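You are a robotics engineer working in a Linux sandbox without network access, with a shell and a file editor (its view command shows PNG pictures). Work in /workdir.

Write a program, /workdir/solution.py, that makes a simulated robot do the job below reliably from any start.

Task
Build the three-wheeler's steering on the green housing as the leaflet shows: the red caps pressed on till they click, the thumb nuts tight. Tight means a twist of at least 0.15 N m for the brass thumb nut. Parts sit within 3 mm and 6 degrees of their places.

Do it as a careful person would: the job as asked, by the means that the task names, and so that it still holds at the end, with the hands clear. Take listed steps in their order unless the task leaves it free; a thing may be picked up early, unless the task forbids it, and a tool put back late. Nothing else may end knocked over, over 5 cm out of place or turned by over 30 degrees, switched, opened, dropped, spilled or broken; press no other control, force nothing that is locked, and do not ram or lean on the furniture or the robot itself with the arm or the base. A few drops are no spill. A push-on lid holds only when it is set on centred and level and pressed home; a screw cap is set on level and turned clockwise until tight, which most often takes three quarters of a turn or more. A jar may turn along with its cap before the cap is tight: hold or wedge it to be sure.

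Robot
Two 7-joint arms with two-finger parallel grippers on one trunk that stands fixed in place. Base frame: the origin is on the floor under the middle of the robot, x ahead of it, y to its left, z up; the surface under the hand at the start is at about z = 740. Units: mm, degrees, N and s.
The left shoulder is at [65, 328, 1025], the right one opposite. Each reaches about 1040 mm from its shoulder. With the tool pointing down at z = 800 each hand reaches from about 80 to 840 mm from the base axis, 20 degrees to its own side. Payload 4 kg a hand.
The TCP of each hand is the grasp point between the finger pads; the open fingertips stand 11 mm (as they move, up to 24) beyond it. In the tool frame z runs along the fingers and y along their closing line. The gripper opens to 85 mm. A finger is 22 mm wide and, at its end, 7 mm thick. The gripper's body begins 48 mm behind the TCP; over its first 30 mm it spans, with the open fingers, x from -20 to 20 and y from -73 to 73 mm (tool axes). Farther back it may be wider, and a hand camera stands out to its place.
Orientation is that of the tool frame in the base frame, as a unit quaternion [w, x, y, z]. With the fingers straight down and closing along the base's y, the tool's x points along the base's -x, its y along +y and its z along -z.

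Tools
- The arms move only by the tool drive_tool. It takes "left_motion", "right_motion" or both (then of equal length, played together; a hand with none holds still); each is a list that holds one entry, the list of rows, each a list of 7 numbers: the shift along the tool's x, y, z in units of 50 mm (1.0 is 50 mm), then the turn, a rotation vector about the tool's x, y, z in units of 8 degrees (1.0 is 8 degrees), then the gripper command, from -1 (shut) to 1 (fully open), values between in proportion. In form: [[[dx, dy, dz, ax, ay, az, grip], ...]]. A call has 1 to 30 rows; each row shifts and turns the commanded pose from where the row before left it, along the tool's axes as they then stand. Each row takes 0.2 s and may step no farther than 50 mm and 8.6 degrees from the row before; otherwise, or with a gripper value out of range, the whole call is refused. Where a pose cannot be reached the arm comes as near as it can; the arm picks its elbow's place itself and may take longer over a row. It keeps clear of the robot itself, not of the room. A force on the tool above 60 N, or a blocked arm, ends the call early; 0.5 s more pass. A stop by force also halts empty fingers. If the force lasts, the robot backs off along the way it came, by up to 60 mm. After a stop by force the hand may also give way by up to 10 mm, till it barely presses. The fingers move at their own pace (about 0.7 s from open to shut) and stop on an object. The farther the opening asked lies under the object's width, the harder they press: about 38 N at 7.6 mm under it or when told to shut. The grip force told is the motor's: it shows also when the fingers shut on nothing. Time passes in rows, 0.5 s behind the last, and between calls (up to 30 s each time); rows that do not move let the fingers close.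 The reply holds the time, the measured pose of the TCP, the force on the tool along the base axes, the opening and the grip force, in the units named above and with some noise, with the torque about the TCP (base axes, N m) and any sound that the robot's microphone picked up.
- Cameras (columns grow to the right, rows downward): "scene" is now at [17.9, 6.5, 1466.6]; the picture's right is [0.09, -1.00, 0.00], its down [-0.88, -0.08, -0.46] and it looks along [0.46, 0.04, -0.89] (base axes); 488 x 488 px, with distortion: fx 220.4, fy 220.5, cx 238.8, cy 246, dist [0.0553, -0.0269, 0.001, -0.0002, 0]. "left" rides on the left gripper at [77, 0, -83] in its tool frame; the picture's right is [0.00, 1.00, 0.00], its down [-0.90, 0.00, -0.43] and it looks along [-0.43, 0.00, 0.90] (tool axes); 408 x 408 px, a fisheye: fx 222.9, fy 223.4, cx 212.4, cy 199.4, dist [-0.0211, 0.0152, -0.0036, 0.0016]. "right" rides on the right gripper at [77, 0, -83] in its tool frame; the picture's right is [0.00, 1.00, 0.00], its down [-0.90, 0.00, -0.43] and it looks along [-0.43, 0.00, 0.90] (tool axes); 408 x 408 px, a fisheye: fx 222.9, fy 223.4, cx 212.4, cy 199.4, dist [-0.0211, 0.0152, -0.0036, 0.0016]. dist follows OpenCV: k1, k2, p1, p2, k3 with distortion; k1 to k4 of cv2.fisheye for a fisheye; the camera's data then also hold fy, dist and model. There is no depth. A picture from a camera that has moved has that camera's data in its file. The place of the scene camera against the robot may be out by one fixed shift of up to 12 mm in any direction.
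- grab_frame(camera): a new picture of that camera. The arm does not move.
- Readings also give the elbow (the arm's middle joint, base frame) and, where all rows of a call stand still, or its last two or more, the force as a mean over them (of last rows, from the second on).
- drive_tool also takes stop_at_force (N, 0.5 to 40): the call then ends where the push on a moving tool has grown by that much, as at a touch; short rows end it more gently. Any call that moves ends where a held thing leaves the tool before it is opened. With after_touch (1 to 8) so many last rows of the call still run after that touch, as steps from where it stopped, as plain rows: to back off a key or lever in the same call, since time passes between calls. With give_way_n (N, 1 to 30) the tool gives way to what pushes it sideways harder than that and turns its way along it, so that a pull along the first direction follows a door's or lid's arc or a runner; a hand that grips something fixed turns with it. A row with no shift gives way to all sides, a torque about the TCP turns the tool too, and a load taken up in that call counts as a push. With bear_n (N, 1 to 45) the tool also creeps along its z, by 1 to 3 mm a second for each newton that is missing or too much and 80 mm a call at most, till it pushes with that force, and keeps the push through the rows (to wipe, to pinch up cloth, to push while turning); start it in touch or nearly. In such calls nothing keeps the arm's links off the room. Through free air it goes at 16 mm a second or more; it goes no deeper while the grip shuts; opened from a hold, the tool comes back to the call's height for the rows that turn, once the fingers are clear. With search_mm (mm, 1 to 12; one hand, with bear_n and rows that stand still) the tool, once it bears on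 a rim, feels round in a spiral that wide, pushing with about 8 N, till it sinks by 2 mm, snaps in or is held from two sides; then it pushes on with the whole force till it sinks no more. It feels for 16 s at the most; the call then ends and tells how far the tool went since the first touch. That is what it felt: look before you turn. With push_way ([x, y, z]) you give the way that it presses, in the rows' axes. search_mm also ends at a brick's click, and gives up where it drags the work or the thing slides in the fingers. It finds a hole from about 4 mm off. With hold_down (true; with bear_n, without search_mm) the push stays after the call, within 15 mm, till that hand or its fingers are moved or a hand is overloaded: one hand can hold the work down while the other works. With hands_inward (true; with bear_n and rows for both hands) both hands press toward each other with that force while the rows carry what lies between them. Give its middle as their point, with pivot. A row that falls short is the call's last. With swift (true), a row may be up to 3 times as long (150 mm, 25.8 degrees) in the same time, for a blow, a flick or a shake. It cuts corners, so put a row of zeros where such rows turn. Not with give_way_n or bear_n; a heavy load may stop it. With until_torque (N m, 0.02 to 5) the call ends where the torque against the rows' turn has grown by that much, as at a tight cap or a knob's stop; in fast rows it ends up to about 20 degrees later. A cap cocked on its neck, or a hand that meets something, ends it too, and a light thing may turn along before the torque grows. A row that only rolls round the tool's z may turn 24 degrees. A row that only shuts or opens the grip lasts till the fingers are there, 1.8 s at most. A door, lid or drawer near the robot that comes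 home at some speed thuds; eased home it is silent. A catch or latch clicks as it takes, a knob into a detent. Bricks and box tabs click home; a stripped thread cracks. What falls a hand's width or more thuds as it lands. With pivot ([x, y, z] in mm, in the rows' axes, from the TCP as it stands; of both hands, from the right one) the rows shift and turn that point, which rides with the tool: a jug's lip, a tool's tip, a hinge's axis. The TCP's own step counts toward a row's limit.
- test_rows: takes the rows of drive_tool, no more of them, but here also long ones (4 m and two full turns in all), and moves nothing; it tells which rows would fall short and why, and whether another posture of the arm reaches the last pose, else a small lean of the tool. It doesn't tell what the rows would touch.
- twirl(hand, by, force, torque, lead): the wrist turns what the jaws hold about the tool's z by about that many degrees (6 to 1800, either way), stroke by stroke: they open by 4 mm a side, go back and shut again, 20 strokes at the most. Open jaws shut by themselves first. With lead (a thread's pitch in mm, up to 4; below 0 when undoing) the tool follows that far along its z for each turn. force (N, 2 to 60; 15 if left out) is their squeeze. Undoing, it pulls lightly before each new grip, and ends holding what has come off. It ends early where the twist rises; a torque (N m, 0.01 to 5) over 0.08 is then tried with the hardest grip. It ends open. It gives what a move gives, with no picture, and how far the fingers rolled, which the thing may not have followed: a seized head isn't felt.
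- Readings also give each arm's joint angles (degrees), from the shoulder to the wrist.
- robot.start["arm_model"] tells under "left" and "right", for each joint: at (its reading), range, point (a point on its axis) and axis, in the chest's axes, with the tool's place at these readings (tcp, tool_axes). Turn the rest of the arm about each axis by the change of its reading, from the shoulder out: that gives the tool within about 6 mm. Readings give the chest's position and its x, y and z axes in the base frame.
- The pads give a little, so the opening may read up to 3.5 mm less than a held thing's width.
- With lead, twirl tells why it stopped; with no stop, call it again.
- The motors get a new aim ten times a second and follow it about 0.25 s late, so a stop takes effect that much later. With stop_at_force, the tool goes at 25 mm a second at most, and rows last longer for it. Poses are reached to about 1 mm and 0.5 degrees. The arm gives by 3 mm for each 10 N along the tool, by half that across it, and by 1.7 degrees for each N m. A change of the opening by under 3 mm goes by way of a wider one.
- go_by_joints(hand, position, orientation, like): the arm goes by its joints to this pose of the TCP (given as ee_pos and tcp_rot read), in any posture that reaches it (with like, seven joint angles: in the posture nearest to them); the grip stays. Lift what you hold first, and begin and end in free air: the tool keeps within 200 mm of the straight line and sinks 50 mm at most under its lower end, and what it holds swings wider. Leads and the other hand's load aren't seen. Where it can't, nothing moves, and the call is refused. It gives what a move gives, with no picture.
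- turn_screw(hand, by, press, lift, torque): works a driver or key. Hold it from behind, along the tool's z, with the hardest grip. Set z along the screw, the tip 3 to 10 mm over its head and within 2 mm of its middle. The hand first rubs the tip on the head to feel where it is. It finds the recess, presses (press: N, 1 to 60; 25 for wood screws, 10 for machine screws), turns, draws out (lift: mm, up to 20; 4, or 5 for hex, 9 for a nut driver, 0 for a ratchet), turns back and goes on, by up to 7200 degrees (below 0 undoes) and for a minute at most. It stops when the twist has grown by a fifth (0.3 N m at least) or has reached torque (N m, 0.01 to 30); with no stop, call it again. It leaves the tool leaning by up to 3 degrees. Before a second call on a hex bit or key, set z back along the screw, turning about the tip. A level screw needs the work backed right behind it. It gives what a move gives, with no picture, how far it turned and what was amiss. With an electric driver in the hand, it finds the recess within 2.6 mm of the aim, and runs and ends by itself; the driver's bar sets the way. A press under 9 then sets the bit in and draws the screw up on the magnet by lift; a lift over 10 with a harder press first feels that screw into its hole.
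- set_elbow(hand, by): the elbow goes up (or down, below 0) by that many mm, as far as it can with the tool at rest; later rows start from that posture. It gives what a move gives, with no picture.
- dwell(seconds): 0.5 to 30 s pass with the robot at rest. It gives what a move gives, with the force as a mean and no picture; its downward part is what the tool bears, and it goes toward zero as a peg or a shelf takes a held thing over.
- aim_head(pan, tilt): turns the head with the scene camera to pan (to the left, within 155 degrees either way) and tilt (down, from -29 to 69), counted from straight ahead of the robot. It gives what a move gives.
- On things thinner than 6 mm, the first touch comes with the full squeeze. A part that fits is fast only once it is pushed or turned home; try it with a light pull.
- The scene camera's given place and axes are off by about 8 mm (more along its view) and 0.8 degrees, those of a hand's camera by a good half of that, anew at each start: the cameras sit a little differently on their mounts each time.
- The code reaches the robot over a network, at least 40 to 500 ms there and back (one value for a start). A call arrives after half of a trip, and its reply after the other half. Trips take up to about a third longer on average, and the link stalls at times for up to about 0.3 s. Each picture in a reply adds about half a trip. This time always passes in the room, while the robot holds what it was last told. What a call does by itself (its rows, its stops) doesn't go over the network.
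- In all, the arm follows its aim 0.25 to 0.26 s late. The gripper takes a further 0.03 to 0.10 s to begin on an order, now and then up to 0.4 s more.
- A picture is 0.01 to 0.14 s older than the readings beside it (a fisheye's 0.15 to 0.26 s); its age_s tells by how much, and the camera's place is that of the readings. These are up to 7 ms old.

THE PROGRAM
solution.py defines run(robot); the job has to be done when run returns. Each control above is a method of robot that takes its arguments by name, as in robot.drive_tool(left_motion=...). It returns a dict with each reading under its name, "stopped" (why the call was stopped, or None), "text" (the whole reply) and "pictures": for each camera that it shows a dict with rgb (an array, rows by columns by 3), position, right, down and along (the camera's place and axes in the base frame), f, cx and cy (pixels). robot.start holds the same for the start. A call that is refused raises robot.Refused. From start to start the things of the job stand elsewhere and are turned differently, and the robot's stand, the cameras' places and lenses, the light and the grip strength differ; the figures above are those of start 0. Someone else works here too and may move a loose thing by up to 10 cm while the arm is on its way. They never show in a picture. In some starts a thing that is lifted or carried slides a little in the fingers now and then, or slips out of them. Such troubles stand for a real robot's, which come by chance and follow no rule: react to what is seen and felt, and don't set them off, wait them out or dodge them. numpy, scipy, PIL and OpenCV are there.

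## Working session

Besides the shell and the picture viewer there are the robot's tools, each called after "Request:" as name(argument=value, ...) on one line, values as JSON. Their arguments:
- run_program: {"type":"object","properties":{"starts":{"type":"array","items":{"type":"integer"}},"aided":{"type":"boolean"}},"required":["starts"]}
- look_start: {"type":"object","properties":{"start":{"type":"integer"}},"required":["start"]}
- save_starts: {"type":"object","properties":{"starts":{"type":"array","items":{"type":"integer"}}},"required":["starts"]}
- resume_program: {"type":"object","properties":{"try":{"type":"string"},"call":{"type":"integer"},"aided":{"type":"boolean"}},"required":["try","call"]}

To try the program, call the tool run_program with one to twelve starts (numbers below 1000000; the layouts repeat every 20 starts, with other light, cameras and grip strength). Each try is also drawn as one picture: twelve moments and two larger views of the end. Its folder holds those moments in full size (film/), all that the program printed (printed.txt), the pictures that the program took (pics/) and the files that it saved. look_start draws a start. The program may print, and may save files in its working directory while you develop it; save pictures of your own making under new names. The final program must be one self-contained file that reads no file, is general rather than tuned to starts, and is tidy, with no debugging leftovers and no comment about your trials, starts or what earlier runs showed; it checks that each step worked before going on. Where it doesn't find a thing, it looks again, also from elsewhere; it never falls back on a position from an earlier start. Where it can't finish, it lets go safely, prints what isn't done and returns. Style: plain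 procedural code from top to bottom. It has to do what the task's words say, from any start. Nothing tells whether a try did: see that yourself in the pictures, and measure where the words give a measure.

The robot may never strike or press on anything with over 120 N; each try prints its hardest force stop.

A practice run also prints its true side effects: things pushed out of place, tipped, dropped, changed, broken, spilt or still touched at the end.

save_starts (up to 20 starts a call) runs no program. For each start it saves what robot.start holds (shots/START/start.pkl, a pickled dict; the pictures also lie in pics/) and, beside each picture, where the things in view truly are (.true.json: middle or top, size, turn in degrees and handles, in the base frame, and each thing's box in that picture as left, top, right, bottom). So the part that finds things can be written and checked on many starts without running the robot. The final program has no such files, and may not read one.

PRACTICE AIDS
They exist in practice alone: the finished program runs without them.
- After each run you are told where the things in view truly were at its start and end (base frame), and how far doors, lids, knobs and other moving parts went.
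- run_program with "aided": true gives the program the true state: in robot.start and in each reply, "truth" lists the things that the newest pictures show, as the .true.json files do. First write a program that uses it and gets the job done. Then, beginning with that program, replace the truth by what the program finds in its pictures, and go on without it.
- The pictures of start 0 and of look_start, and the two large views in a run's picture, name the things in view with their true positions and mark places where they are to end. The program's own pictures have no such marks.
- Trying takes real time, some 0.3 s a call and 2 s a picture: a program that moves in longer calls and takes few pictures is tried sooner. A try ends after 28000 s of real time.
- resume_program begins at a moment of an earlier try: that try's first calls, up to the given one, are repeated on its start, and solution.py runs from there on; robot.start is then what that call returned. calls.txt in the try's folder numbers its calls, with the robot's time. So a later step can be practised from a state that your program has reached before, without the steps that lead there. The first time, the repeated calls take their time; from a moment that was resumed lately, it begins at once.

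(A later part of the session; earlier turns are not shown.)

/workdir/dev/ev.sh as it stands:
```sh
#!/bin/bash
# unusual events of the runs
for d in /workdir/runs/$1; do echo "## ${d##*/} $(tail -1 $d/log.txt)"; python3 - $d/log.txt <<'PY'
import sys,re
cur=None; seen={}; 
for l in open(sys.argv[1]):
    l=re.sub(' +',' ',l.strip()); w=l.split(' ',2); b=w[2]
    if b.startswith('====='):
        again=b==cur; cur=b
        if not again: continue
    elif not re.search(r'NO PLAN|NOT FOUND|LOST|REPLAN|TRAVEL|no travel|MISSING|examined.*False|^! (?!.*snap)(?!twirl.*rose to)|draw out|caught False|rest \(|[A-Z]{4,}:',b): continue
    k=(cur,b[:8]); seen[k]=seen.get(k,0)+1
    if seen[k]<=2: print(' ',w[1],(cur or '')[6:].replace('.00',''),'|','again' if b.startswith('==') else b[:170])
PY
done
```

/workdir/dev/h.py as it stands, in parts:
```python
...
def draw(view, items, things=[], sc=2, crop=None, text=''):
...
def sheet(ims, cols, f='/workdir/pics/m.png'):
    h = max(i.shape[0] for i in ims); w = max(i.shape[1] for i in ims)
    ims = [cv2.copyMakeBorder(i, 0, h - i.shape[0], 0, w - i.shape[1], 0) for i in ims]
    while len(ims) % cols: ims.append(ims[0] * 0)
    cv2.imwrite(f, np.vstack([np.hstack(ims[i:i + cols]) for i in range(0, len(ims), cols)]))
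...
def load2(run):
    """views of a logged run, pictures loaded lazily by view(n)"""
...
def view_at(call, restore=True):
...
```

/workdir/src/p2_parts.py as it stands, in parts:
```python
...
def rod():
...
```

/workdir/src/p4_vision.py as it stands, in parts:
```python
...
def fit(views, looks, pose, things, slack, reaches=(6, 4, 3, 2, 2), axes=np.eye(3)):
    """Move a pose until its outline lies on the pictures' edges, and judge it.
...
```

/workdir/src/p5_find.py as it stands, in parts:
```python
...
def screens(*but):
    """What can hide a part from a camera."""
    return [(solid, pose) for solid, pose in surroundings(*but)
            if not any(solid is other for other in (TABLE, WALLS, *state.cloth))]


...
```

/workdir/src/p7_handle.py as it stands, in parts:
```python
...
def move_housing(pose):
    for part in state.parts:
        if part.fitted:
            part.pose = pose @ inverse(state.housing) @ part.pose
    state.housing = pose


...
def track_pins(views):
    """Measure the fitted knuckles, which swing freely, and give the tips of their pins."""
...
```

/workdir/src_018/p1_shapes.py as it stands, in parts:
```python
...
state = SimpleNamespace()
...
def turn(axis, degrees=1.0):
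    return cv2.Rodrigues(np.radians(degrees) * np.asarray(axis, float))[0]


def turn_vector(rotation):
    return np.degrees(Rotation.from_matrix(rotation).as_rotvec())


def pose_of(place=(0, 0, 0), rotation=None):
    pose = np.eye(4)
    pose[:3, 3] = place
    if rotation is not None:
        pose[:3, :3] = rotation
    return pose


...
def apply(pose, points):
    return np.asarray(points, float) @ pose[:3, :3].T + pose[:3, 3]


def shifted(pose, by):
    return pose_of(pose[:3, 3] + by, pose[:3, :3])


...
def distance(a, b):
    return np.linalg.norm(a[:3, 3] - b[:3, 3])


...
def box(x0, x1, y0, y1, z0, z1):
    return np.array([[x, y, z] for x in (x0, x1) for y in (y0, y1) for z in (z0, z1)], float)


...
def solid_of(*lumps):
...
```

Request:
run_program(starts=[43,46,47,48,54,55,57,58,60,61,62,65], aided=true)

```text
start 43: the program ran to its end; ended at 1612 s after 722 calls; force stops 0; side effects: none; picture: runs/022_start43/film.png
truly, at the start (base frame, mm): white nylon bush middle [516.0, 281.0, 762.0], turned -90.0 degrees; pink wheel knuckle middle [742.0, 431.0, 777.0], turned -180.0 degrees; yellow return block middle [672.0, 143.0, 760.0], turned 32.0 degrees; white nylon bush middle [516.0, -109.0, 762.0], turned -90.0 degrees; pink wheel knuckle middle [658.0, -205.0, 782.0], turned -62.0 degrees; yellow return block middle [658.0, 23.0, 760.0], turned -99.0 degrees; silver track rod middle [726.0, 191.0, 772.0], turned -90.0 degrees; blue clamp plate middle [726.0, -19.0, 766.0], turned -90.0 degrees; orange reflector middle [478.0, 110.0, 766.0], turned -92.0 degrees; red push-on cap middle [516.0, 341.0, 766.0], turned 90.0 degrees; brass thumb nut middle [516.0, 401.0, 766.0], turned 90.0 degrees; red push-on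 cap middle [516.0, -169.0, 766.0], turned 90.0 degrees; brass thumb nut middle [516.0, -229.0, 766.0], turned 90.0 degrees; green steering housing middle [587.0, 86.0, 811.0], turned -90.0 degrees; steering board middle [616.0, 86.0, 776.0], turned -90.0 degrees
truly, at the end (base frame, mm): pink wheel knuckle middle [583.0, 179.0, 807.0], turned -92.0 degrees; yellow return block middle [536.0, 104.0, 800.0], turned 90.0 degrees; pink wheel knuckle middle [584.0, -6.0, 807.0], turned -88.0 degrees; yellow return block middle [536.0, 67.0, 800.0], turned -90.0 degrees; silver track rod middle [541.0, 84.0, 816.0], turned -94.0 degrees; blue clamp plate middle [586.0, 86.0, 825.0], turned -89.0 degrees; orange reflector middle [508.0, 85.0, 806.0], turned 90.0 degrees; brass thumb nut middle [586.0, 118.0, 835.0], turned 66.0 degrees; red push-on cap middle [536.0, 16.0, 821.0], turned -140.0 degrees; brass thumb nut middle [586.0, 54.0, 835.0], turned 58.0 degrees; green steering housing middle [588.0, 86.0, 811.0], turned -90.0 degrees; red towel middle [425.0, -659.0, 759.0], its own corners [[329.0, -710.0, 758.0], [354.0, -578.0, 743.0], [364.0, -581.0, 758.0], [449.0, -730.0, 781.0]], 29% lying open; steering board middle [616.0, 86.0, 776.0], turned -90.0 degrees
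The steering is built.

start 46: the program ran to its end; ended at 1593 s after 585 calls; force stops 0; side effects: none; picture: runs/022_start46/film.png
truly, at the start (base frame, mm): white nylon bush middle [516.0, 281.0, 762.0], turned -90.0 degrees; pink wheel knuckle middle [637.0, 421.0, 782.0], turned 18.0 degrees; yellow return block middle [676.0, 3.0, 760.0], turned 5.0 degrees; white nylon bush middle [516.0, -109.0, 762.0], turned -90.0 degrees; pink wheel knuckle middle [624.0, -179.0, 782.0], turned 81.0 degrees; yellow return block middle [678.0, 153.0, 760.0], turned -27.0 degrees; silver track rod middle [726.0, 191.0, 772.0], turned -90.0 degrees; blue clamp plate middle [726.0, -19.0, 766.0], turned -90.0 degrees; orange reflector middle [605.0, -23.0, 766.0], turned -138.0 degrees; red push-on cap middle [516.0, 341.0, 766.0], turned 90.0 degrees; brass thumb nut middle [516.0, 401.0, 766.0], turned 90.0 degrees; red push-on cap middle [516.0, -169.0, 766.0], turned 90.0 degrees; brass thumb nut middle [516.0, -229.0, 766.0], turned 90.0 degrees; green steering housing middle [588.0, 86.0, 811.0], turned -90.0 degrees; steering board middle [616.0, 86.0, 776.0], turned -90.0 degrees; teal t-shirt middle [726.0, -438.0, 775.0], its own corners (two of the hem, then the upper outer ends) [[731.0, -357.0, 742.0], [749.0, -433.0, 741.0], [628.0, -454.0, 741.0], [799.0, -377.0, 743.0]], the middle of its top edge [674.0, -530.0, 742.0], 17% lying open
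truly, at the end (base frame, mm): pink wheel knuckle middle [582.0, 178.0, 807.0], turned -89.0 degrees; yellow return block middle [537.0, 67.0, 800.0], turned 91.0 degrees; pink wheel knuckle middle [584.0, -7.0, 807.0], turned -89.0 degrees; yellow return block middle [536.0, 103.0, 800.0], turned -89.0 degrees; silver track rod middle [536.0, 85.0, 813.0], turned -89.0 degrees; blue clamp plate middle [586.0, 86.0, 825.0], turned -90.0 degrees; orange reflector middle [508.0, 85.0, 806.0], turned -89.0 degrees; red push-on cap middle [535.0, 154.0, 821.0], turned 103.0 degrees; brass thumb nut middle [586.0, 118.0, 835.0], turned 52.0 degrees; red push-on cap middle [537.0, 16.0, 821.0], turned 165.0 degrees; brass thumb nut middle [586.0, 54.0, 835.0], turned 57.0 degrees; green steering housing middle [588.0, 86.0, 811.0], turned -89.0 degrees; red towel middle [425.0, -659.0, 759.0], its own corners [[329.0, -710.0, 758.0], [354.0, -578.0, 743.0], [364.0, -581.0, 758.0], [449.0, -731.0, 781.0]], 29% lying open; steering board middle [616.0, 86.0, 776.0], turned -90.0 degrees
The steering is built.

start 47: the program ran to its end; ended at 1527 s after 619 calls; force stops 0; side effects: none; picture: runs/022_start47/film.png
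truly, at the start (base frame, mm): white nylon bush middle [516.0, 231.0, 762.0], turned -90.0 degrees; pink wheel knuckle middle [629.0, 496.0, 770.0], turned 145.0 degrees; yellow return block middle [707.0, 255.0, 760.0], turned 13.0 degrees; white nylon bush middle [516.0, -159.0, 762.0], turned -90.0 degrees; pink wheel knuckle middle [711.0, -317.0, 782.0], turned 73.0 degrees; yellow return block middle [637.0, -137.0, 760.0], turned -45.0 degrees; silver track rod middle [726.0, 141.0, 772.0], turned -90.0 degrees; blue clamp plate middle [726.0, -69.0, 766.0], turned -90.0 degrees; orange reflector middle [428.0, -280.0, 754.0], turned 7.0 degrees; red push-on cap middle [516.0, 291.0, 766.0], turned 90.0 degrees; brass thumb nut middle [516.0, 351.0, 766.0], turned 90.0 degrees; red push-on cap middle [516.0, -219.0, 766.0], turned 90.0 degrees; brass thumb nut middle [516.0, -279.0, 766.0], turned 90.0 degrees; green steering housing middle [588.0, 36.0, 811.0], turned -90.0 degrees; steering board middle [616.0, 36.0, 776.0], turned -90.0 degrees
truly, at the end (base frame, mm): pink wheel knuckle middle [583.0, 129.0, 807.0], turned -91.0 degrees; yellow return block middle [537.0, 55.0, 800.0], turned -90.0 degrees; pink wheel knuckle middle [582.0, -56.0, 807.0], turned -90.0 degrees; yellow return block middle [536.0, 19.0, 800.0], turned -91.0 degrees; silver track rod middle [536.0, 37.0, 813.0], turned -91.0 degrees; blue clamp plate middle [587.0, 37.0, 825.0], turned -90.0 degrees; orange reflector middle [509.0, 37.0, 806.0], turned -91.0 degrees; red push-on cap middle [537.0, 106.0, 821.0], turned 100.0 degrees; brass thumb nut middle [586.0, 68.0, 835.0], turned 69.0 degrees; red push-on cap middle [535.0, -32.0, 821.0], turned 165.0 degrees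; brass thumb nut middle [586.0, 4.0, 835.0], turned 47.0 degrees; green steering housing middle [588.0, 36.0, 811.0], turned -91.0 degrees; red towel middle [425.0, -709.0, 759.0], its own corners [[329.0, -760.0, 758.0], [354.0, -628.0, 743.0], [364.0, -631.0, 758.0], [449.0, -781.0, 781.0]], 29% lying open
The steering is built.

start 48: the program ran to its end; ended at 1513 s after 629 calls; force stops 0; side effects: none; picture: runs/022_start48/film.png
truly, at the start (base frame, mm): white nylon bush middle [516.0, 281.0, 762.0], turned -90.0 degrees; pink wheel knuckle middle [646.0, 302.0, 782.0], turned -11.0 degrees; yellow return block middle [724.0, 446.0, 760.0], turned 115.0 degrees; white nylon bush middle [516.0, -109.0, 762.0], turned -90.0 degrees; pink wheel knuckle middle [768.0, -277.0, 776.0], turned 39.0 degrees; yellow return block middle [653.0, -28.0, 760.0], turned -16.0 degrees; silver track rod middle [727.0, 211.0, 770.0], turned 66.0 degrees; blue clamp plate middle [726.0, -19.0, 766.0], turned -90.0 degrees; orange reflector middle [497.0, 8.0, 766.0], turned -170.0 degrees; red push-on cap middle [516.0, 341.0, 766.0], turned 90.0 degrees; brass thumb nut middle [516.0, 401.0, 766.0], turned 90.0 degrees; red push-on cap middle [516.0, -169.0, 766.0], turned 90.0 degrees; brass thumb nut middle [516.0, -229.0, 766.0], turned 90.0 degrees; green steering housing middle [588.0, 86.0, 811.0], turned -90.0 degrees; steering board middle [616.0, 86.0, 776.0], turned -90.0 degrees
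truly, at the end (base frame, mm): pink wheel knuckle middle [581.0, 178.0, 807.0], turned -89.0 degrees; yellow return block middle [536.0, 103.0, 800.0], turned 91.0 degrees; pink wheel knuckle middle [584.0, -7.0, 807.0], turned -89.0 degrees; yellow return block middle [537.0, 67.0, 800.0], turned 91.0 degrees; silver track rod middle [536.0, 85.0, 813.0], turned 91.0 degrees; blue clamp plate middle [586.0, 86.0, 825.0], turned -90.0 degrees; orange reflector middle [508.0, 85.0, 806.0], turned -89.0 degrees; red push-on cap middle [535.0, 154.0, 821.0], turned 96.0 degrees; brass thumb nut middle [586.0, 118.0, 835.0], turned 62.0 degrees; red push-on cap middle [537.0, 16.0, 821.0], turned 178.0 degrees; brass thumb nut middle [586.0, 54.0, 835.0], turned 61.0 degrees; green steering housing middle [588.0, 86.0, 811.0], turned -89.0 degrees; red towel middle [425.0, -659.0, 759.0], its own corners [[329.0, -710.0, 758.0], [354.0, -578.0, 743.0], [364.0, -581.0, 758.0], [449.0, -731.0, 781.0]], 29% lying open; steering board middle [616.0, 86.0, 776.0], turned -90.0 degrees
The steering is built.

start 54: the program ran to its end; ended at 1483 s after 595 calls; force stops 0; side effects: none; picture: runs/022_start54/film.png
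truly, at the start (base frame, mm): white nylon bush middle [516.0, 181.0, 762.0], turned -90.0 degrees; pink wheel knuckle middle [744.0, 341.0, 777.0], turned -180.0 degrees; yellow return block middle [435.0, -84.0, 748.0], turned -8.0 degrees; white nylon bush middle [516.0, -209.0, 762.0], turned -90.0 degrees; pink wheel knuckle middle [649.0, -263.0, 793.0], turned 178.0 degrees; yellow return block middle [694.0, -402.0, 755.0], turned -57.0 degrees; silver track rod middle [726.0, 91.0, 772.0], turned -90.0 degrees; blue clamp plate middle [726.0, -119.0, 766.0], turned -90.0 degrees; orange reflector middle [790.0, -317.0, 754.0], turned -2.0 degrees; red push-on cap middle [516.0, 241.0, 766.0], turned 90.0 degrees; brass thumb nut middle [516.0, 301.0, 766.0], turned 90.0 degrees; red push-on cap middle [516.0, -269.0, 766.0], turned 90.0 degrees; brass thumb nut middle [516.0, -329.0, 766.0], turned 90.0 degrees; green steering housing middle [588.0, -14.0, 811.0], turned -90.0 degrees; steering board middle [616.0, -14.0, 776.0], turned -90.0 degrees
truly, at the end (base frame, mm): pink wheel knuckle middle [581.0, 78.0, 807.0], turned -89.0 degrees; yellow return block middle [536.0, 3.0, 800.0], turned -89.0 degrees; pink wheel knuckle middle [584.0, -107.0, 807.0], turned -88.0 degrees; yellow return block middle [536.0, -33.0, 800.0], turned 91.0 degrees; silver track rod middle [536.0, -16.0, 813.0], turned -89.0 degrees; blue clamp plate middle [586.0, -14.0, 825.0], turned -89.0 degrees; orange reflector middle [508.0, -15.0, 806.0], turned 91.0 degrees; red push-on cap middle [535.0, 53.0, 821.0], turned 112.0 degrees; brass thumb nut middle [586.0, 18.0, 835.0], turned 67.0 degrees; red push-on cap middle [537.0, -84.0, 821.0], turned 175.0 degrees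; brass thumb nut middle [586.0, -46.0, 835.0], turned 72.0 degrees
The steering is built.

start 55: the program ran to its end; ended at 1611 s after 585 calls; force stops 0; side effects: none; picture: runs/022_start55/film.png
truly, at the start (base frame, mm): white nylon bush middle [516.0, 231.0, 762.0], turned -90.0 degrees; pink wheel knuckle middle [746.0, 395.0, 777.0], turned -96.0 degrees; yellow return block middle [589.0, 369.0, 760.0], turned -141.0 degrees; white nylon bush middle [516.0, -159.0, 762.0], turned -90.0 degrees; pink wheel knuckle middle [702.0, -301.0, 782.0], turned 101.0 degrees; yellow return block middle [498.0, -375.0, 748.0], turned 9.0 degrees; silver track rod middle [726.0, 141.0, 772.0], turned -90.0 degrees; blue clamp plate middle [726.0, -69.0, 766.0], turned -90.0 degrees; orange reflector middle [759.0, -191.0, 766.0], turned -177.0 degrees; red push-on cap middle [516.0, 291.0, 766.0], turned 90.0 degrees; brass thumb nut middle [516.0, 351.0, 766.0], turned 90.0 degrees; red push-on cap middle [516.0, -219.0, 766.0], turned 90.0 degrees; brass thumb nut middle [516.0, -279.0, 766.0], turned 90.0 degrees; green steering housing middle [587.0, 36.0, 811.0], turned -90.0 degrees; steering board middle [616.0, 36.0, 776.0], turned -90.0 degrees
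truly, at the end (base frame, mm): pink wheel knuckle middle [583.0, 129.0, 807.0], turned -91.0 degrees; yellow return block middle [536.0, 56.0, 800.0], turned -91.0 degrees; pink wheel knuckle middle [582.0, -56.0, 807.0], turned -90.0 degrees; yellow return block middle [536.0, 19.0, 800.0], turned 89.0 degrees; silver track rod middle [536.0, 37.0, 813.0], turned -91.0 degrees; blue clamp plate middle [587.0, 36.0, 825.0], turned -91.0 degrees; orange reflector middle [509.0, 38.0, 806.0], turned -91.0 degrees; red push-on cap middle [537.0, 106.0, 821.0], turned 96.0 degrees; brass thumb nut middle [586.0, 69.0, 835.0], turned 60.0 degrees; red push-on cap middle [535.0, -32.0, 821.0], turned 166.0 degrees; brass thumb nut middle [586.0, 5.0, 835.0], turned 68.0 degrees; green steering housing middle [588.0, 37.0, 811.0], turned -91.0 degrees; red towel middle [425.0, -709.0, 759.0], its own corners [[329.0, -760.0, 758.0], [354.0, -628.0, 743.0], [364.0, -631.0, 758.0], [449.0, -780.0, 781.0]], 29% lying open
The steering is built.

start 57: the program ran to its end; ended at 1717 s after 666 calls; force stops 0; side effects: none; picture: runs/022_start57/film.png
truly, at the start (base frame, mm): white nylon bush middle [566.0, 281.0, 762.0], turned -90.0 degrees; pink wheel knuckle middle [665.0, 295.0, 782.0], turned 83.0 degrees; yellow return block middle [498.0, 29.0, 748.0], turned -91.0 degrees; white nylon bush middle [566.0, -109.0, 762.0], turned -90.0 degrees; pink wheel knuckle middle [685.0, -103.0, 782.0], turned -118.0 degrees; yellow return block middle [544.0, -313.0, 748.0], turned 160.0 degrees; silver track rod middle [786.0, 168.0, 772.0], turned -76.0 degrees; blue clamp plate middle [776.0, -19.0, 766.0], turned -90.0 degrees; orange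 reflector middle [832.0, -197.0, 754.0], turned 75.0 degrees; red push-on cap middle [566.0, 341.0, 766.0], turned 90.0 degrees; brass thumb nut middle [566.0, 401.0, 766.0], turned 90.0 degrees; red push-on cap middle [566.0, -169.0, 766.0], turned 90.0 degrees; brass thumb nut middle [566.0, -229.0, 766.0], turned 90.0 degrees; green steering housing middle [637.0, 86.0, 811.0], turned -90.0 degrees; steering board middle [666.0, 86.0, 776.0], turned -90.0 degrees
truly, at the end (base frame, mm): pink wheel knuckle middle [631.0, 178.0, 807.0], turned -89.0 degrees; yellow return block middle [586.0, 104.0, 800.0], turned -89.0 degrees; pink wheel knuckle middle [633.0, -7.0, 807.0], turned -89.0 degrees; yellow return block middle [586.0, 67.0, 800.0], turned 91.0 degrees; silver track rod middle [586.0, 85.0, 813.0], turned -89.0 degrees; blue clamp plate middle [636.0, 86.0, 825.0], turned -89.0 degrees; orange reflector middle [558.0, 85.0, 806.0], turned 91.0 degrees; red push-on cap middle [585.0, 154.0, 821.0], turned 102.0 degrees; brass thumb nut middle [636.0, 118.0, 835.0], turned 60.0 degrees; red push-on cap middle [587.0, 16.0, 821.0], turned 174.0 degrees; brass thumb nut middle [636.0, 54.0, 835.0], turned 80.0 degrees; red towel middle [475.0, -659.0, 759.0], its own corners [[379.0, -710.0, 758.0], [404.0, -578.0, 743.0], [414.0, -581.0, 758.0], [499.0, -730.0, 781.0]], 29% lying open; green steering housing middle [637.0, 86.0, 811.0], turned -89.0 degrees
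The steering is built.

start 58: the program ran to its end; ended at 1599 s after 647 calls; force stops 0; side effects: none; picture: runs/022_start58/film.png
truly, at the start (base frame, mm): white nylon bush middle [516.0, 181.0, 762.0], turned -90.0 degrees; pink wheel knuckle middle [785.0, 396.0, 773.0], turned 84.0 degrees; yellow return block middle [488.0, -102.0, 760.0], turned -176.0 degrees; white nylon bush middle [516.0, -209.0, 762.0], turned -90.0 degrees; pink wheel knuckle middle [614.0, -285.0, 782.0], turned 175.0 degrees; yellow return block middle [662.0, -200.0, 760.0], turned 167.0 degrees; silver track rod middle [724.0, 61.0, 772.0], turned 91.0 degrees; blue clamp plate middle [726.0, -119.0, 766.0], turned -90.0 degrees; orange reflector middle [549.0, -131.0, 766.0], turned 127.0 degrees; red push-on cap middle [516.0, 241.0, 766.0], turned 90.0 degrees; brass thumb nut middle [516.0, 301.0, 766.0], turned 90.0 degrees; red push-on cap middle [516.0, -269.0, 766.0], turned 90.0 degrees; brass thumb nut middle [516.0, -329.0, 766.0], turned 90.0 degrees; green steering housing middle [588.0, -14.0, 811.0], turned -90.0 degrees; steering board middle [616.0, -14.0, 776.0], turned -90.0 degrees
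truly, at the end (base frame, mm): pink wheel knuckle middle [582.0, 78.0, 807.0], turned -89.0 degrees; yellow return block middle [536.0, 3.0, 800.0], turned 90.0 degrees; pink wheel knuckle middle [584.0, -107.0, 807.0], turned -88.0 degrees; yellow return block middle [537.0, -33.0, 800.0], turned -90.0 degrees; silver track rod middle [536.0, -15.0, 813.0], turned 90.0 degrees; blue clamp plate middle [587.0, -15.0, 825.0], turned -90.0 degrees; orange reflector middle [509.0, -15.0, 806.0], turned 90.0 degrees; red push-on cap middle [536.0, 53.0, 821.0], turned 114.0 degrees; brass thumb nut middle [586.0, 17.0, 835.0], turned 66.0 degrees; red push-on cap middle [537.0, -84.0, 821.0], turned 174.0 degrees; brass thumb nut middle [586.0, -46.0, 835.0], turned 71.0 degrees
The steering is built.

start 60: the program ran to its end; ended at 2145 s after 842 calls; force stops 0; side effects: none; picture: runs/022_start60/film.png
truly, at the start (base frame, mm): white nylon bush middle [566.0, 331.0, 762.0], turned -90.0 degrees; pink wheel knuckle middle [792.0, 595.0, 770.0], turned -103.0 degrees; yellow return block middle [847.0, 374.0, 748.0], turned -150.0 degrees; white nylon bush middle [566.0, -59.0, 762.0], turned -90.0 degrees; pink wheel knuckle middle [496.0, -316.0, 772.0], turned 120.0 degrees; yellow return block middle [709.0, 6.0, 760.0], turned 58.0 degrees; silver track rod middle [683.0, 276.0, 769.0], turned -13.0 degrees; blue clamp plate middle [776.0, 31.0, 766.0], turned -90.0 degrees; orange reflector middle [725.0, 72.0, 766.0], turned -179.0 degrees; red push-on cap middle [566.0, 391.0, 766.0], turned 90.0 degrees; brass thumb nut middle [566.0, 451.0, 766.0], turned 90.0 degrees; red push-on cap middle [566.0, -119.0, 766.0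], turned 90.0 degrees; brass thumb nut middle [566.0, -179.0, 766.0], turned 90.0 degrees; green steering housing middle [637.0, 136.0, 811.0], turned -90.0 degrees; steering board middle [666.0, 136.0, 776.0], turned -90.0 degrees
truly, at the end (base frame, mm): pink wheel knuckle middle [631.0, 229.0, 807.0], turned -90.0 degrees; yellow return block middle [585.0, 154.0, 800.0], turned -90.0 degrees; pink wheel knuckle middle [633.0, 44.0, 807.0], turned -89.0 degrees; yellow return block middle [586.0, 117.0, 800.0], turned 91.0 degrees; silver track rod middle [586.0, 136.0, 813.0], turned 91.0 degrees; blue clamp plate middle [636.0, 136.0, 825.0], turned -90.0 degrees; orange reflector middle [558.0, 135.0, 806.0], turned 91.0 degrees; red push-on cap middle [585.0, 204.0, 821.0], turned 98.0 degrees; brass thumb nut middle [636.0, 168.0, 835.0], turned 23.0 degrees; red push-on cap middle [586.0, 67.0, 821.0], turned 144.0 degrees; brass thumb nut middle [636.0, 104.0, 835.0], turned 62.0 degrees; red towel middle [475.0, -609.0, 759.0], its own corners [[379.0, -660.0, 758.0], [404.0, -528.0, 743.0], [414.0, -531.0, 758.0], [499.0, -680.0, 781.0]], 29% lying open; green steering housing middle [637.0, 136.0, 811.0], turned -90.0 degrees
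The steering is built.

start 61: the program ran to its end; ended at 1495 s after 589 calls; force stops 0; side effects: none; picture: runs/022_start61/film.png
truly, at the start (base frame, mm): white nylon bush middle [616.0, 231.0, 762.0], turned -90.0 degrees; pink wheel knuckle middle [560.0, 181.0, 777.0], turned -11.0 degrees; yellow return block middle [637.0, -68.0, 760.0], turned -149.0 degrees; white nylon bush middle [616.0, -159.0, 762.0], turned -90.0 degrees; pink wheel knuckle middle [701.0, -277.0, 782.0], turned 12.0 degrees; yellow return block middle [518.0, -259.0, 748.0], turned -56.0 degrees; silver track rod middle [826.0, 141.0, 772.0], turned -90.0 degrees; blue clamp plate middle [826.0, -69.0, 766.0], turned -90.0 degrees; orange reflector middle [700.0, -178.0, 766.0], turned -179.0 degrees; red push-on cap middle [616.0, 291.0, 766.0], turned 90.0 degrees; brass thumb nut middle [616.0, 351.0, 766.0], turned 90.0 degrees; red push-on cap middle [616.0, -219.0, 766.0], turned 90.0 degrees; brass thumb nut middle [616.0, -279.0, 766.0], turned 90.0 degrees; green steering housing middle [687.0, 36.0, 811.0], turned -90.0 degrees; steering board middle [716.0, 36.0, 776.0], turned -90.0 degrees
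truly, at the end (base frame, mm): pink wheel knuckle middle [683.0, 129.0, 807.0], turned -91.0 degrees; yellow return block middle [636.0, 55.0, 800.0], turned 90.0 degrees; pink wheel knuckle middle [682.0, -56.0, 807.0], turned -90.0 degrees; yellow return block middle [636.0, 18.0, 800.0], turned -91.0 degrees; silver track rod middle [636.0, 37.0, 813.0], turned -90.0 degrees; blue clamp plate middle [686.0, 36.0, 825.0], turned -91.0 degrees; orange reflector middle [608.0, 37.0, 806.0], turned 90.0 degrees; red push-on cap middle [636.0, 105.0, 821.0], turned 95.0 degrees; brass thumb nut middle [686.0, 68.0, 835.0], turned 57.0 degrees; red push-on cap middle [635.0, -32.0, 821.0], turned 157.0 degrees; brass thumb nut middle [686.0, 4.0, 835.0], turned -14.0 degrees
The steering is built.

start 62: the program ran to its end; ended at 1717 s after 746 calls; force stops 0; side effects: none; picture: runs/022_start62/film.png
truly, at the start (base frame, mm): white nylon bush middle [566.0, 231.0, 762.0], turned -90.0 degrees; pink wheel knuckle middle [796.0, 519.0, 769.0], turned -2.0 degrees; yellow return block middle [524.0, 124.0, 760.0], turned -66.0 degrees; white nylon bush middle [566.0, -159.0, 762.0], turned -90.0 degrees; pink wheel knuckle middle [693.0, -305.0, 782.0], turned -7.0 degrees; yellow return block middle [628.0, -281.0, 760.0], turned -90.0 degrees; silver track rod middle [621.0, 457.0, 750.0], turned -18.0 degrees; blue clamp plate middle [776.0, -69.0, 766.0], turned -90.0 degrees; orange reflector middle [470.0, -15.0, 754.0], turned -177.0 degrees; red push-on cap middle [566.0, 291.0, 766.0], turned 90.0 degrees; brass thumb nut middle [566.0, 351.0, 766.0], turned 90.0 degrees; red push-on cap middle [566.0, -219.0, 766.0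], turned 90.0 degrees; brass thumb nut middle [566.0, -279.0, 766.0], turned 90.0 degrees; green steering housing middle [637.0, 36.0, 811.0], turned -90.0 degrees
truly, at the end (base frame, mm): pink wheel knuckle middle [633.0, 129.0, 807.0], turned -90.0 degrees; yellow return block middle [587.0, 55.0, 800.0], turned -90.0 degrees; pink wheel knuckle middle [633.0, -57.0, 807.0], turned -89.0 degrees; yellow return block middle [586.0, 18.0, 800.0], turned 90.0 degrees; silver track rod middle [586.0, 36.0, 813.0], turned 90.0 degrees; blue clamp plate middle [636.0, 36.0, 825.0], turned -90.0 degrees; orange reflector middle [559.0, 36.0, 806.0], turned -90.0 degrees; red push-on cap middle [586.0, 105.0, 821.0], turned 106.0 degrees; brass thumb nut middle [636.0, 68.0, 835.0], turned 15.0 degrees; red push-on cap middle [586.0, -33.0, 821.0], turned 157.0 degrees; brass thumb nut middle [636.0, 4.0, 835.0], turned 58.0 degrees
The steering is built.

start 65: the program ran to its end; ended at 1789 s after 761 calls; force stops 0; side effects: none; picture: runs/022_start65/film.png
truly, at the start (base frame, mm): white nylon bush middle [516.0, 231.0, 762.0], turned -90.0 degrees; pink wheel knuckle middle [701.0, 502.0, 770.0], turned 65.0 degrees; yellow return block middle [478.0, 195.0, 760.0], turned 24.0 degrees; white nylon bush middle [516.0, -159.0, 762.0], turned -90.0 degrees; pink wheel knuckle middle [881.0, -200.0, 777.0], turned 90.0 degrees; yellow return block middle [664.0, 147.0, 760.0], turned -102.0 degrees; silver track rod middle [655.0, 252.0, 769.0], turned 2.0 degrees; blue clamp plate middle [726.0, -69.0, 766.0], turned -90.0 degrees; orange reflector middle [658.0, -14.0, 766.0], turned -85.0 degrees; red push-on cap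 middle [516.0, 291.0, 766.0], turned 90.0 degrees; brass thumb nut middle [516.0, 351.0, 766.0], turned 90.0 degrees; red push-on cap middle [516.0, -219.0, 766.0], turned 90.0 degrees; brass thumb nut middle [516.0, -279.0, 766.0], turned 90.0 degrees; green steering housing middle [588.0, 36.0, 811.0], turned -90.0 degrees; steering board middle [616.0, 36.0, 776.0], turned -90.0 degrees
truly, at the end (base frame, mm): pink wheel knuckle middle [583.0, 129.0, 807.0], turned -91.0 degrees; yellow return block middle [536.0, 55.0, 800.0], turned 90.0 degrees; pink wheel knuckle middle [582.0, -56.0, 807.0], turned -90.0 degrees; yellow return block middle [536.0, 19.0, 800.0], turned 90.0 degrees; silver track rod middle [536.0, 38.0, 813.0], turned -90.0 degrees; blue clamp plate middle [586.0, 37.0, 825.0], turned -91.0 degrees; orange reflector middle [508.0, 38.0, 806.0], turned -91.0 degrees; red push-on cap middle [536.0, 106.0, 821.0], turned 96.0 degrees; brass thumb nut middle [586.0, 69.0, 835.0], turned 66.0 degrees; red push-on cap middle [535.0, -31.0, 821.0], turned 160.0 degrees; brass thumb nut middle [586.0, 5.0, 835.0], turned 67.0 degrees; green steering housing middle [587.0, 37.0, 811.0], turned -90.0 degrees; red towel middle [425.0, -709.0, 759.0], its own corners [[329.0, -760.0, 758.0], [354.0, -628.0, 743.0], [364.0, -631.0, 758.0], [449.0, -781.0, 781.0]], 29% lying open
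The steering is built.
```

```bash
cd /workdir; dev/ev.sh '022*' | grep -v 'again\|rest (' | cut -c1-150; awk '/===== rod/{k=1} k' runs/022_start43/log.txt | sed 's/  */ /g' | cut -d' ' -f3- | grep -v 'elbow\|housing' | cut -c1-150 | head -70
```

```text
## 022_start43  1612.3 #722 END cpu 54.89
  #47  | ? reflector MISSING
  #56 reflector 0 | SEARCH: left overview [(np.float64(0.91), array([-107.4, 25.7, -25.3]))]
  #484 cap -68 | ! drive_tool ['heard: pop'] [-0.7, -0.2, -0.3] [-7.7, -9.5, 33.3]
## 022_start46  1592.9 #585 END cpu 44.22
  #328 rod 0 | ! drive_tool [] stopped in row 6 (left hand): the held thing left the tool; the commanded pose is now the [0.0, 0.0, -0.3] [-0.1, -0.1,
  #328 rod 0 | LOST
## 022_start47  1527.2 #619 END cpu 39.94
## 022_start48  1513.0 #629 END cpu 58.70
  #66 reflector 0 | draw out [-10. 0. 0.]
  #326 rod 0 | examined rod [197.3 71.7 -40.6] False
  #334 rod 0 | SEARCH: left overview [(0, array([203.3, 66.7, -49.2])), (np.float64(0.56), array([-58. , 600.3, -47. ])), (np.float64(0.49), array([23
  #342 rod 0 | TIGHT: -0.01 [-260.3 543.7 75. ] [-272.4 557.3 40. ]
  #354 rod 0 | examined rod [-276.5 604.3 -45.9] False
  #356 rod 0 | TIGHT: -5.04 [-25.8 534. 65.5] [-74.2 542.2 74. ]
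  #381 rod 0 | SEARCH: right overview [(np.float64(0.01), array([ 230.8, -499.5, -41.1])), (np.float64(0.32), array([ -48.4, -599.2, -35.5])), (np.flo
## 022_start54  1482.4 #595 END cpu 39.07
## 022_start55  1610.7 #585 END cpu 38.19
## 022_start57  1716.8 #666 END cpu 63.85
  #45  | ? rod MISSING
  #310 rod 0 | SEARCH: left overview [(np.float64(0.14), array([176.5, 60.1, -39.7])), (np.float64(0.39), array([-44.6, 606.4, -52.9])), (np.float64(0
  #312 rod 0 | TIGHT: 6.38 [-212.5 533. 64. ] [-244.4 541.5 73.6]
  #317 rod 0 | TIGHT: 2.77 [-245.8 540.6 74. ] [-239. 543.5 74.5]
  #330 rod 0 | examined rod [-244.4 604.2 -47.3] False
  #347 rod 0 | examined rod [188.3 601.5 -46. ] False
  #358 rod 0 | SEARCH: right overview [(np.float64(0.37), array([ -57.7, -600.5, -38. ])), (np.float64(0.04), array([ 94.6, -588.9, -31.5])), (np.floa
## 022_start58  1599.2 #647 END cpu 43.16
  #446 cap 68 | TRAVEL FAILED [-61.8 82.7 101.8] [ 0.2 -0.2 -1. ] 14.33 86.64 [-44.6 36.2 27.8 91.6 -28.2 50.1 -49. ] [ -25.8 30.2 -0. 98.7 -10.4 37.4
## 022_start60  2144.7 #842 END cpu 67.14
  #300 knuckle 68 | REPLAN False (14.13 False)
  #426 knuckle -68 | REPLAN False (5.08 False)
  #660 nut 32 | ! drive_tool ['heard: thud'] stopped in row 20 (left hand): the held thing left the tool; the commanded pose is now the [-0.7, -1.6, -
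  #660 nut 32 | TRAVEL FAILED [-1.2 31.5 86.6] [-0. 0. -1.] 57.50 0.67 [ -8.4 44.5 -7.3 63.8 5.3 72.5 -15.1] [-15.8 47.3 -0. 65.7 -0. 67.2 -16.2]
  #660 nut 32 | LOST
  #685 nut 32 | draw out [5. 8.7 0. ]
## 022_start61  1494.7 #589 END cpu 46.21
  #278 knuckle -68 | REPLAN False (0.00 True)
  #439 plate 0 | REPLAN True (3.89 False)
## 022_start62  1717.4 #746 END cpu 60.26
  #252 knuckle 68 | REPLAN False (12.10 False)
  #346 knuckle -68 | REPLAN False (0.00 True)
  #378 rod 0 | ! drive_tool [] stopped in row 7 (left hand): the held thing left the tool; the commanded pose is now the [0.2, 0.4, -0.4] [0.5, -0.5, 
  #378 rod 0 | TRAVEL FAILED [-215.7 290.8 4.6] [ 0. -0.4 -0.9] 194.38 151.54 [ 25.3 45.6 -16.6 82.4 4.7 56.1 71.4] [ 17.6 35.3 0. 119.9 -36.8 37.3 -4
  #378 rod 0 | LOST
## 022_start65  1788.8 #761 END cpu 59.04
  #69 reflector 0 | draw out [ -0. -10. 0.]
  #262 knuckle 68 | REPLAN True (4.59 False)
  #348 knuckle -68 | draw out [ -0. -35. 0.]
#360 ===== rod 0.00
#367 examined rod [140.2 104.9 -21. ] True
#367 ? rod [140.2 104.5 -19.3] tilt 0 [-0. 0. 1.] truth [140.6 104. -19.8] err [-0.4 0.4 0.6] tilt 0 yaw -90.00
#367 MOVE left 28 plain cost 0.00 stand 0 tool [-0. 0. -1.] rest None
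#369 recheck 0.67 58.06 [0.6 0.1 0. ]
#378 gripped 28.00 28 [-0.5 -0.6 -1.2]
#380 hold 0.90 124.34 [-0. 0.1 0.9 -0.7 -3.1 -0.3] slid 0.90 125.70 [-0.1 0.1 1. -0.7 -3.5 -0.3]
#380 intool rod [ 1.1 0.3 29. ] err [-0.6 -0.3 0.3] tilt 3 0
#382 hold 0.80 103.99 [-0. -0.3 0.1 -0.5 -0.7 -0.4] slid 0.80 105.15 [-0. -0.3 0.1 -0.5 -0.7 -0.4]
#382 intool rod [ 0.4 -0.1 28.7] err [ 0.1 -0.2 0.8] tilt 1 3
#382 pin 0.59 [-49.7 67.7 31.4] 0.53 17.47 [-49.6 67.7 31.4]
#382 pin 0.53 [-49.6 -68.5 32.5] 0.58 25.65 [-49.7 -68.4 32.5]
#386 lowered [-1.4 -0.4 -1.6 -0.2 -0.2 0.3] [1.7, 0.6, 0.8] True
#392 levelled [-0.3 -0.4 12.8 -0.1 0.3 0.3] [0.5, -0.4, -0.1] [0.01, -0.02, 0.0] False
#398 lowered [-0.1 -1.2 -1. -0.1 0.3 0.1] [0.0, 0.7, 0.9] True
#409 sits 0.82 247.99 [-0.2 -1. 0.7 0.3 -1. -0.3]
#409 ? rod [-50.8 -0.6 21.3] tilt 1 [0. 0. 1.] truth [-50.9 -1. 21.2] err [0.1 0.4 0.1] tilt 1 yaw -90.00
#409 checkpoint 8
#409 ===== cap 68.00
#415 examined cap [-69.9 255.5 -28.2] True
#415 ? cap [-68.7 255.5 -26. ] tilt 0 [-0. -0. 1.] truth [-68.6 255.1 -25.8] err [-0.1 0.3 -0.2] tilt 0 yaw 90.00
#415 MOVE left 15 plain cost 0.00 stand 0 tool [-0. -0. -1.] rest None
#419 recheck 0.98 20.30 [ 0. -0.4 0. ]
#429 gripped 14.60 15 [ 0.1 -1. 0.9]
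#431 hold 0.85 14.01 [ 0.8 -0.1 0.1 0. -0.2 -0. ] slid 0.93 15.82 [-0.1 -0. 1.4 -0. -0.1 0. ]
#431 intool cap [-0.3 -0.3 19.4] err [0.8 0.3 0.7] tilt 0 0
#433 hold 0.85 16.16 [-0. -0.1 0.1 -0. -0.3 0. ] slid 0.87 16.82 [-0.1 -0.1 0.4 -0.1 -2.2 0. ]
#433 intool cap [ 0.2 -0.5 20.1] err [0.3 0.3 0. ] tilt 0 0
#433 pin 0.67 [-49.1 67.3 31.6] 0.62 16.98 [-49.1 67.2 31.6]
#433 pin 0.61 [-47.5 -73.3 32.9] 0.61 8.88 [-47.4 -73.3 32.9]
#437 lowered [-0.2 -0.7 5. 0.2 0.1 -0.2] [0.3, 0.1, 0.3] True
#438 ! drive_tool ['heard: snap'] [-6.0, 1.3, 16.8] [0.9, -0.2, -0.1]
#451 sits 0.85 46.37 [-0.2 -1.2 -0.3 -0.9 -0.4 0.2]
#451 ? cap [-50.2 67.5 28.7] tilt 1 [ 0. -0. 1.] truth [-49.6 67. 29.2] err [-0.6 0.4 -0.5] tilt 2 yaw 100.00
#451 checkpoint 9
#451 ===== cap -68.00
#458 examined cap [ -70.5 -255.1 -27.6] True
#458 ? cap [ -70.1 -255.4 -26. ] tilt 0 [-0. 0. 1.] truth [ -69.6 -255.3 -26.3] err [-0.6 -0.1 0.3] tilt 0 yaw 90.00
#458 MOVE right 15 plain cost 0.00 stand 0 tool [-0. 0. -1.] rest None
#460 recheck 0.94 17.85 [ 0.6 -0. 0. ]
#468 gripped 15.00 15 [-0. -2.4 2.1]
#470 hold 0.80 13.97 [ 0.3 0.4 0.1 -0. -0.3 0. ] slid 0.82 14.32 [-0.2 0.4 0.9 -0.1 -2.4 0.1]
#470 intool cap [ 0.6 -0.4 21.2] err [-0.4 0.8 0. ] tilt 0 0
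#474 hold 0.43 1.03 [-0.3 -0.1 -0. -0. -0. -0. ] slid 0.44 1.52 [-0. 0. -0.4 -0. -0. -0. ]
#474 intool cap [ 0.6 -0. 21. ] err [-0.7 0.3 0.2] tilt 0 0
#474 pin 0.64 [-46.9 69.4 31.8] 0.68 14.37 [-46.7 69.4 31.8]
#474 pin 0.41 [-47.5 -73.3 32.9] 0.33 -7.59 [-48.2 -73.8 32.9]
#480 lowered [ 0.8 0.8 7.6 -0.1 -0.2 -0.1] [0.0, -0.3, 0.7] True
#481 searched [-2.1 -2.8 -2.2 1. -0.1 -0.1]
#484 ! drive_tool ['heard: pop'] [-0.7, -0.2, -0.3] [-7.7, -9.5, 33.3]
#486 hold 0.75 6.34 [-1.6 -0.1 -0.2 -0. 0. -0. ] slid 0.74 6.86 [ 0. 0. -2.2 0. -0. -0. ]
#486 intool cap [-0.2 0.2 19. ] err [-1.5 -0. 2. ] tilt 1 21
#486 pin 0.00 [-46.9 69.4 31.8] 0.00 0.00 [-46.9 69.4 31.8]
#486 pin 0.39 [-47.5 -73.3 32.9] 0.21 -27.98 [-48.1 -73. 32.9]
#489 lowered [ 1.6 -0.1 4. -0.1 0.1 0.1] [0.1, -0.4, 1.1] True
#491 searched [ 4.2 -6.8 4.2 -0.1 -0.5 -3.6]
#493 hold 0.83 11.60 [-0.8 -0.1 -0. -0. -0.1 -0. ] slid 0.73 9.67 [-0.1 -0. -0.8 -0. -1.2 0. ]
#493 intool cap [-0.5 0.3 18.7] err [-1.9 -0.2 2.3] tilt 0 19
#493 pin 1.00 [-47.4 70.3 31.9] 1.00 14.89 [-47.4 70.3 31.9]
#493 pin 0.53 [-50.1 -69.9 32.5] 0.48 11.06 [-49.9 -69.7 32.5]
#499 lowered [ 0.4 1.2 6.4 -0.2 0.1 -0.4] [0.5, 0.7, 0.7] True
#505 hold 0.07 -4.64 [ 0. 0. -0. -0. -0. 0.] slid 0.16 -2.12 [-0. 0.2 3.4 0. -0. -0. ]
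#505 intool cap [-0.7 -0.6 17.1] err [-1.7 0.7 3.9] tilt 0 8
#505 pin 1.00 [-49.4 72.6 32. ] 1.00 14.35 [-49.4 72.6 32. ]
#505 pin 0.46 [-49.6 -71.2 34.2] 0.38 -2.71 [-49.3 -71.1 34.2]
#511 lowered [-1.2 1. 2. 0.1 -0.3 0. ] [-0.4, -0.2, -0.2] True
#517 hold 0.00 -3.20 [-0. 0. 0. 0. 0. -0.] slid 0.08 -1.40 [-0. 0. 2.4 0. 0. 0. ]
#517 intool cap [-0.9 0.4 17.9] err [-1.6 -0.3 3.1] tilt 1 7
#519 set down [-175.9 -102.7 -49. ] -3.07
#521 ===== cap -68.00
```

View /workdir/runs/022_start43/film.png

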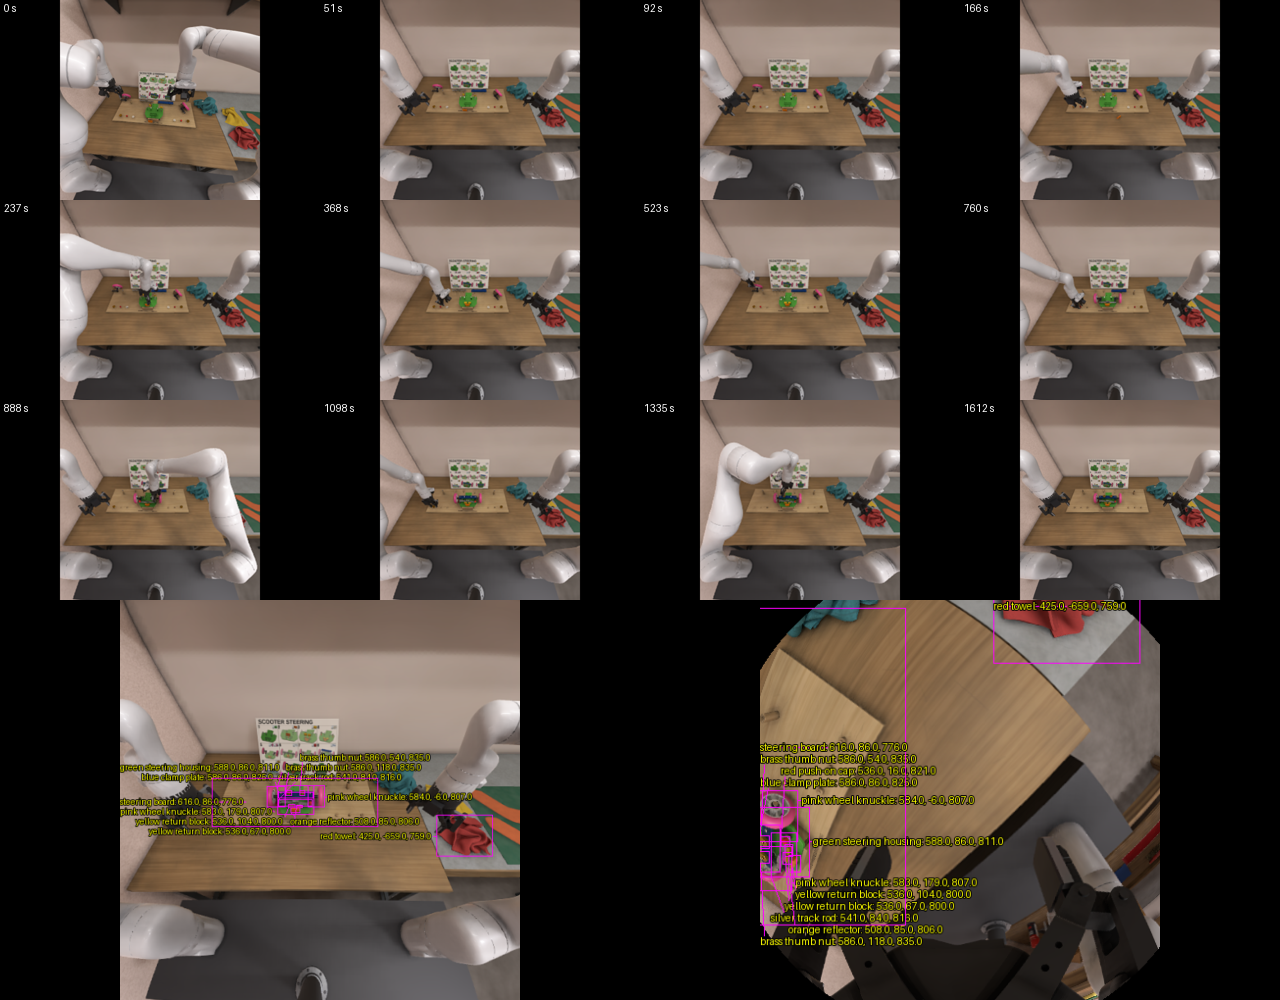

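```bash
cd /workdir && export OMP_NUM_THREADS=1 OPENBLAS_NUM_THREADS=1; cat > dev/e_pin.py <<'EOF'
exec(open('/workdir/dev/h.py').read())
out=[]
for pat in sys.argv[1].split(','):
  for r in sorted(glob.glob('/workdir/runs/'+pat)):
    load2(os.path.basename(r)); done=set()
    for m in D['marks']:
        p=state.parts[m['part']]; pv=D['views'][m['n']]
        if p.name!='cap' or pv['opening']>60 or m['part'] in done: continue
        v=view_at(pv['call'])
        if p.pose is None or distance(p.pose, shifted(state.housing@p.goal,(p.entry+14)*Z))>6: continue
        ts=[t for t in v.truth if 'rod' in t['name']]
        if not ts: continue
        done.add(m['part'])
        for n,q in enumerate(state.parts): q.fitted=n<m['part']
        move_housing(m['housing']); rod=state.parts[7]; t=ts[0]; eye=np.array([0,p.goal[1,3],0])
        true=t['c']+turn(Z,t['yaw']+90-turn_vector(v.arm.board[:3,:3])[2])@eye
        before=apply(rod.pose,eye)
        f=fit([v],rod.looks,state.housing@rod.goal,screens(rod),[0.3,2,0.2,0,0,0.2],(4,3,2,2))
        old=min(track_pins([v]),key=lambda tip:abs(tip[1]-eye[1]))
        out.append(np.r_[f.share,f.evidence,((state.housing@p.goal)[:3,3]-true)[:2],(before-true)[:2],(apply(f.pose,eye)-true)[:2],(old-true)[:2]])
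a=np.array(out); print(len(a),'share,ev | nominal | stored rod | rod fit | old'); print(a.mean(0)); print(a.std(0)); print(a.min(0)); print(a.max(0))
EOF
python3 dev/e_pin.py '015*,019*,022*'; cat > dev/d14.py <<'EOF'
exec(open('/workdir/dev/h.py').read())
ims=[]
for r,a,b in (('022_start48',312,326),('022_start57',359,385)):
    load2(r); cs=[v['call'] for v in D['views'] if a<=v['call']<=b][-4:]; print(cs)
    for c in cs:
        v=view_at(c); t=[t for t in v.truth if 'rod' in t['name']]; print([(x['c'],x['tilt']) for x in t])
        ims.append(draw(v,[([("silver",solid_of(box(-1,1,-1,1,-1,1)))],pose_of(t[0]['c'] if t else (170,70,-30)))],sc=1.3,crop=240,text=str(c)))
sheet(ims,4)
EOF
python3 dev/d14.py; grep 'examined rod\|? rod' runs/022_start{48,57}/log.txt | cut -d: -f2 | cut -c1-150
```

```text
[314, 319, 324, 326]
[(array([141.18, 124.24, -22.07]), 11)]
[(array([141.18, 124.24, -22.07]), 11)]
[(array([141.18, 124.24, -22.07]), 11)]
[(array([141.18, 124.24, -22.07]), 11)]
[372, 374, 377, 380]
[(array([149.9 ,  81.72, -19.94]), 0)]
[(array([149.9 ,  81.72, -19.94]), 0)]
[(array([149.9 ,  81.72, -19.94]), 0)]
[(array([149.9 ,  81.72, -19.94]), 0)]
   84.9 #45   ? rod [197.4  71.7 -40.6] tilt 90 [ 1. -0. -0.] truth [141.2 124.2 -22.1] err [ 56.2 -52.5 -18.5] tilt 11 yaw 66.00
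  636.1 #326 examined rod [197.3  71.7 -40.6] False
  693.5 #354 examined rod [-276.5  604.3  -45.9] False
  730.7 #371 examined rod [-58.  602.8 -47. ] False
  761.6 #388 examined rod [136.7 117.3 -21.2] True
  761.6 #388   ? rod [140.6 123.9 -22.4] tilt 13 [ 0.1 -0.2  1. ] truth [141.2 124.2 -22.1] err [-0.6 -0.4 -0.3] tilt 11 yaw 66.00
  807.5 #416   ? rod [-49.8   0.   20.6] tilt 0 [0. 0. 1.] truth [-49.4  -0.9  19.9] err [-0.5  0.9  0.6] tilt 1 yaw 90.00
   85.0 #45   ? rod MISSING
  694.0 #330 examined rod [-244.4  604.2  -47.3] False
  733.8 #347 examined rod [188.3 601.5 -46. ] False
  800.9 #372 examined rod [ 294.3 -270.1   50.8] False
  849.2 #388 examined rod [ 392.9 -403.   -31.2] False
  897.2 #413 examined rod [145.7  98.2 -17.2] True
  897.2 #413   ? rod [149.7  81.9 -19.6] tilt 0 [-0.  0.  1.] truth [150.   81.5 -20. ] err [-0.3  0.4  0.4] tilt 0 yaw -76.00
  968.9 #450   ? rod [-51.5   1.4  21.4] tilt 1 [0. 0. 1.] truth [-51.2   0.9  20. ] err [-0.3  0.5  1.4] tilt 1 yaw -90.00Traceback (most recent call last):
  File "/workdir/dev/e_pin.py", line 5, in <module>
    load2(os.path.basename(r)); done=set()
    ~~~~~^^^^^^^^^^^^^^^^^^^^^
  File "<string>", line 49, in load2
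  File "<string>", line 6, in boot
  File "/workdir/src/p4_vision.py", line 319, in wake
    state.housing, state.parts = np.eye(4), leaflet_order()
                                            ~~~~~~~~~~~~~^^
  File "/workdir/src/p2_parts.py", line 160, in leaflet_order
    return [reflector(), *map(block, SIDES), *map(bush, SIDES), *map(knuckle, SIDES), rod(),
                                                                                      ~~~^^
TypeError: 'types.SimpleNamespace' object is not callable
```

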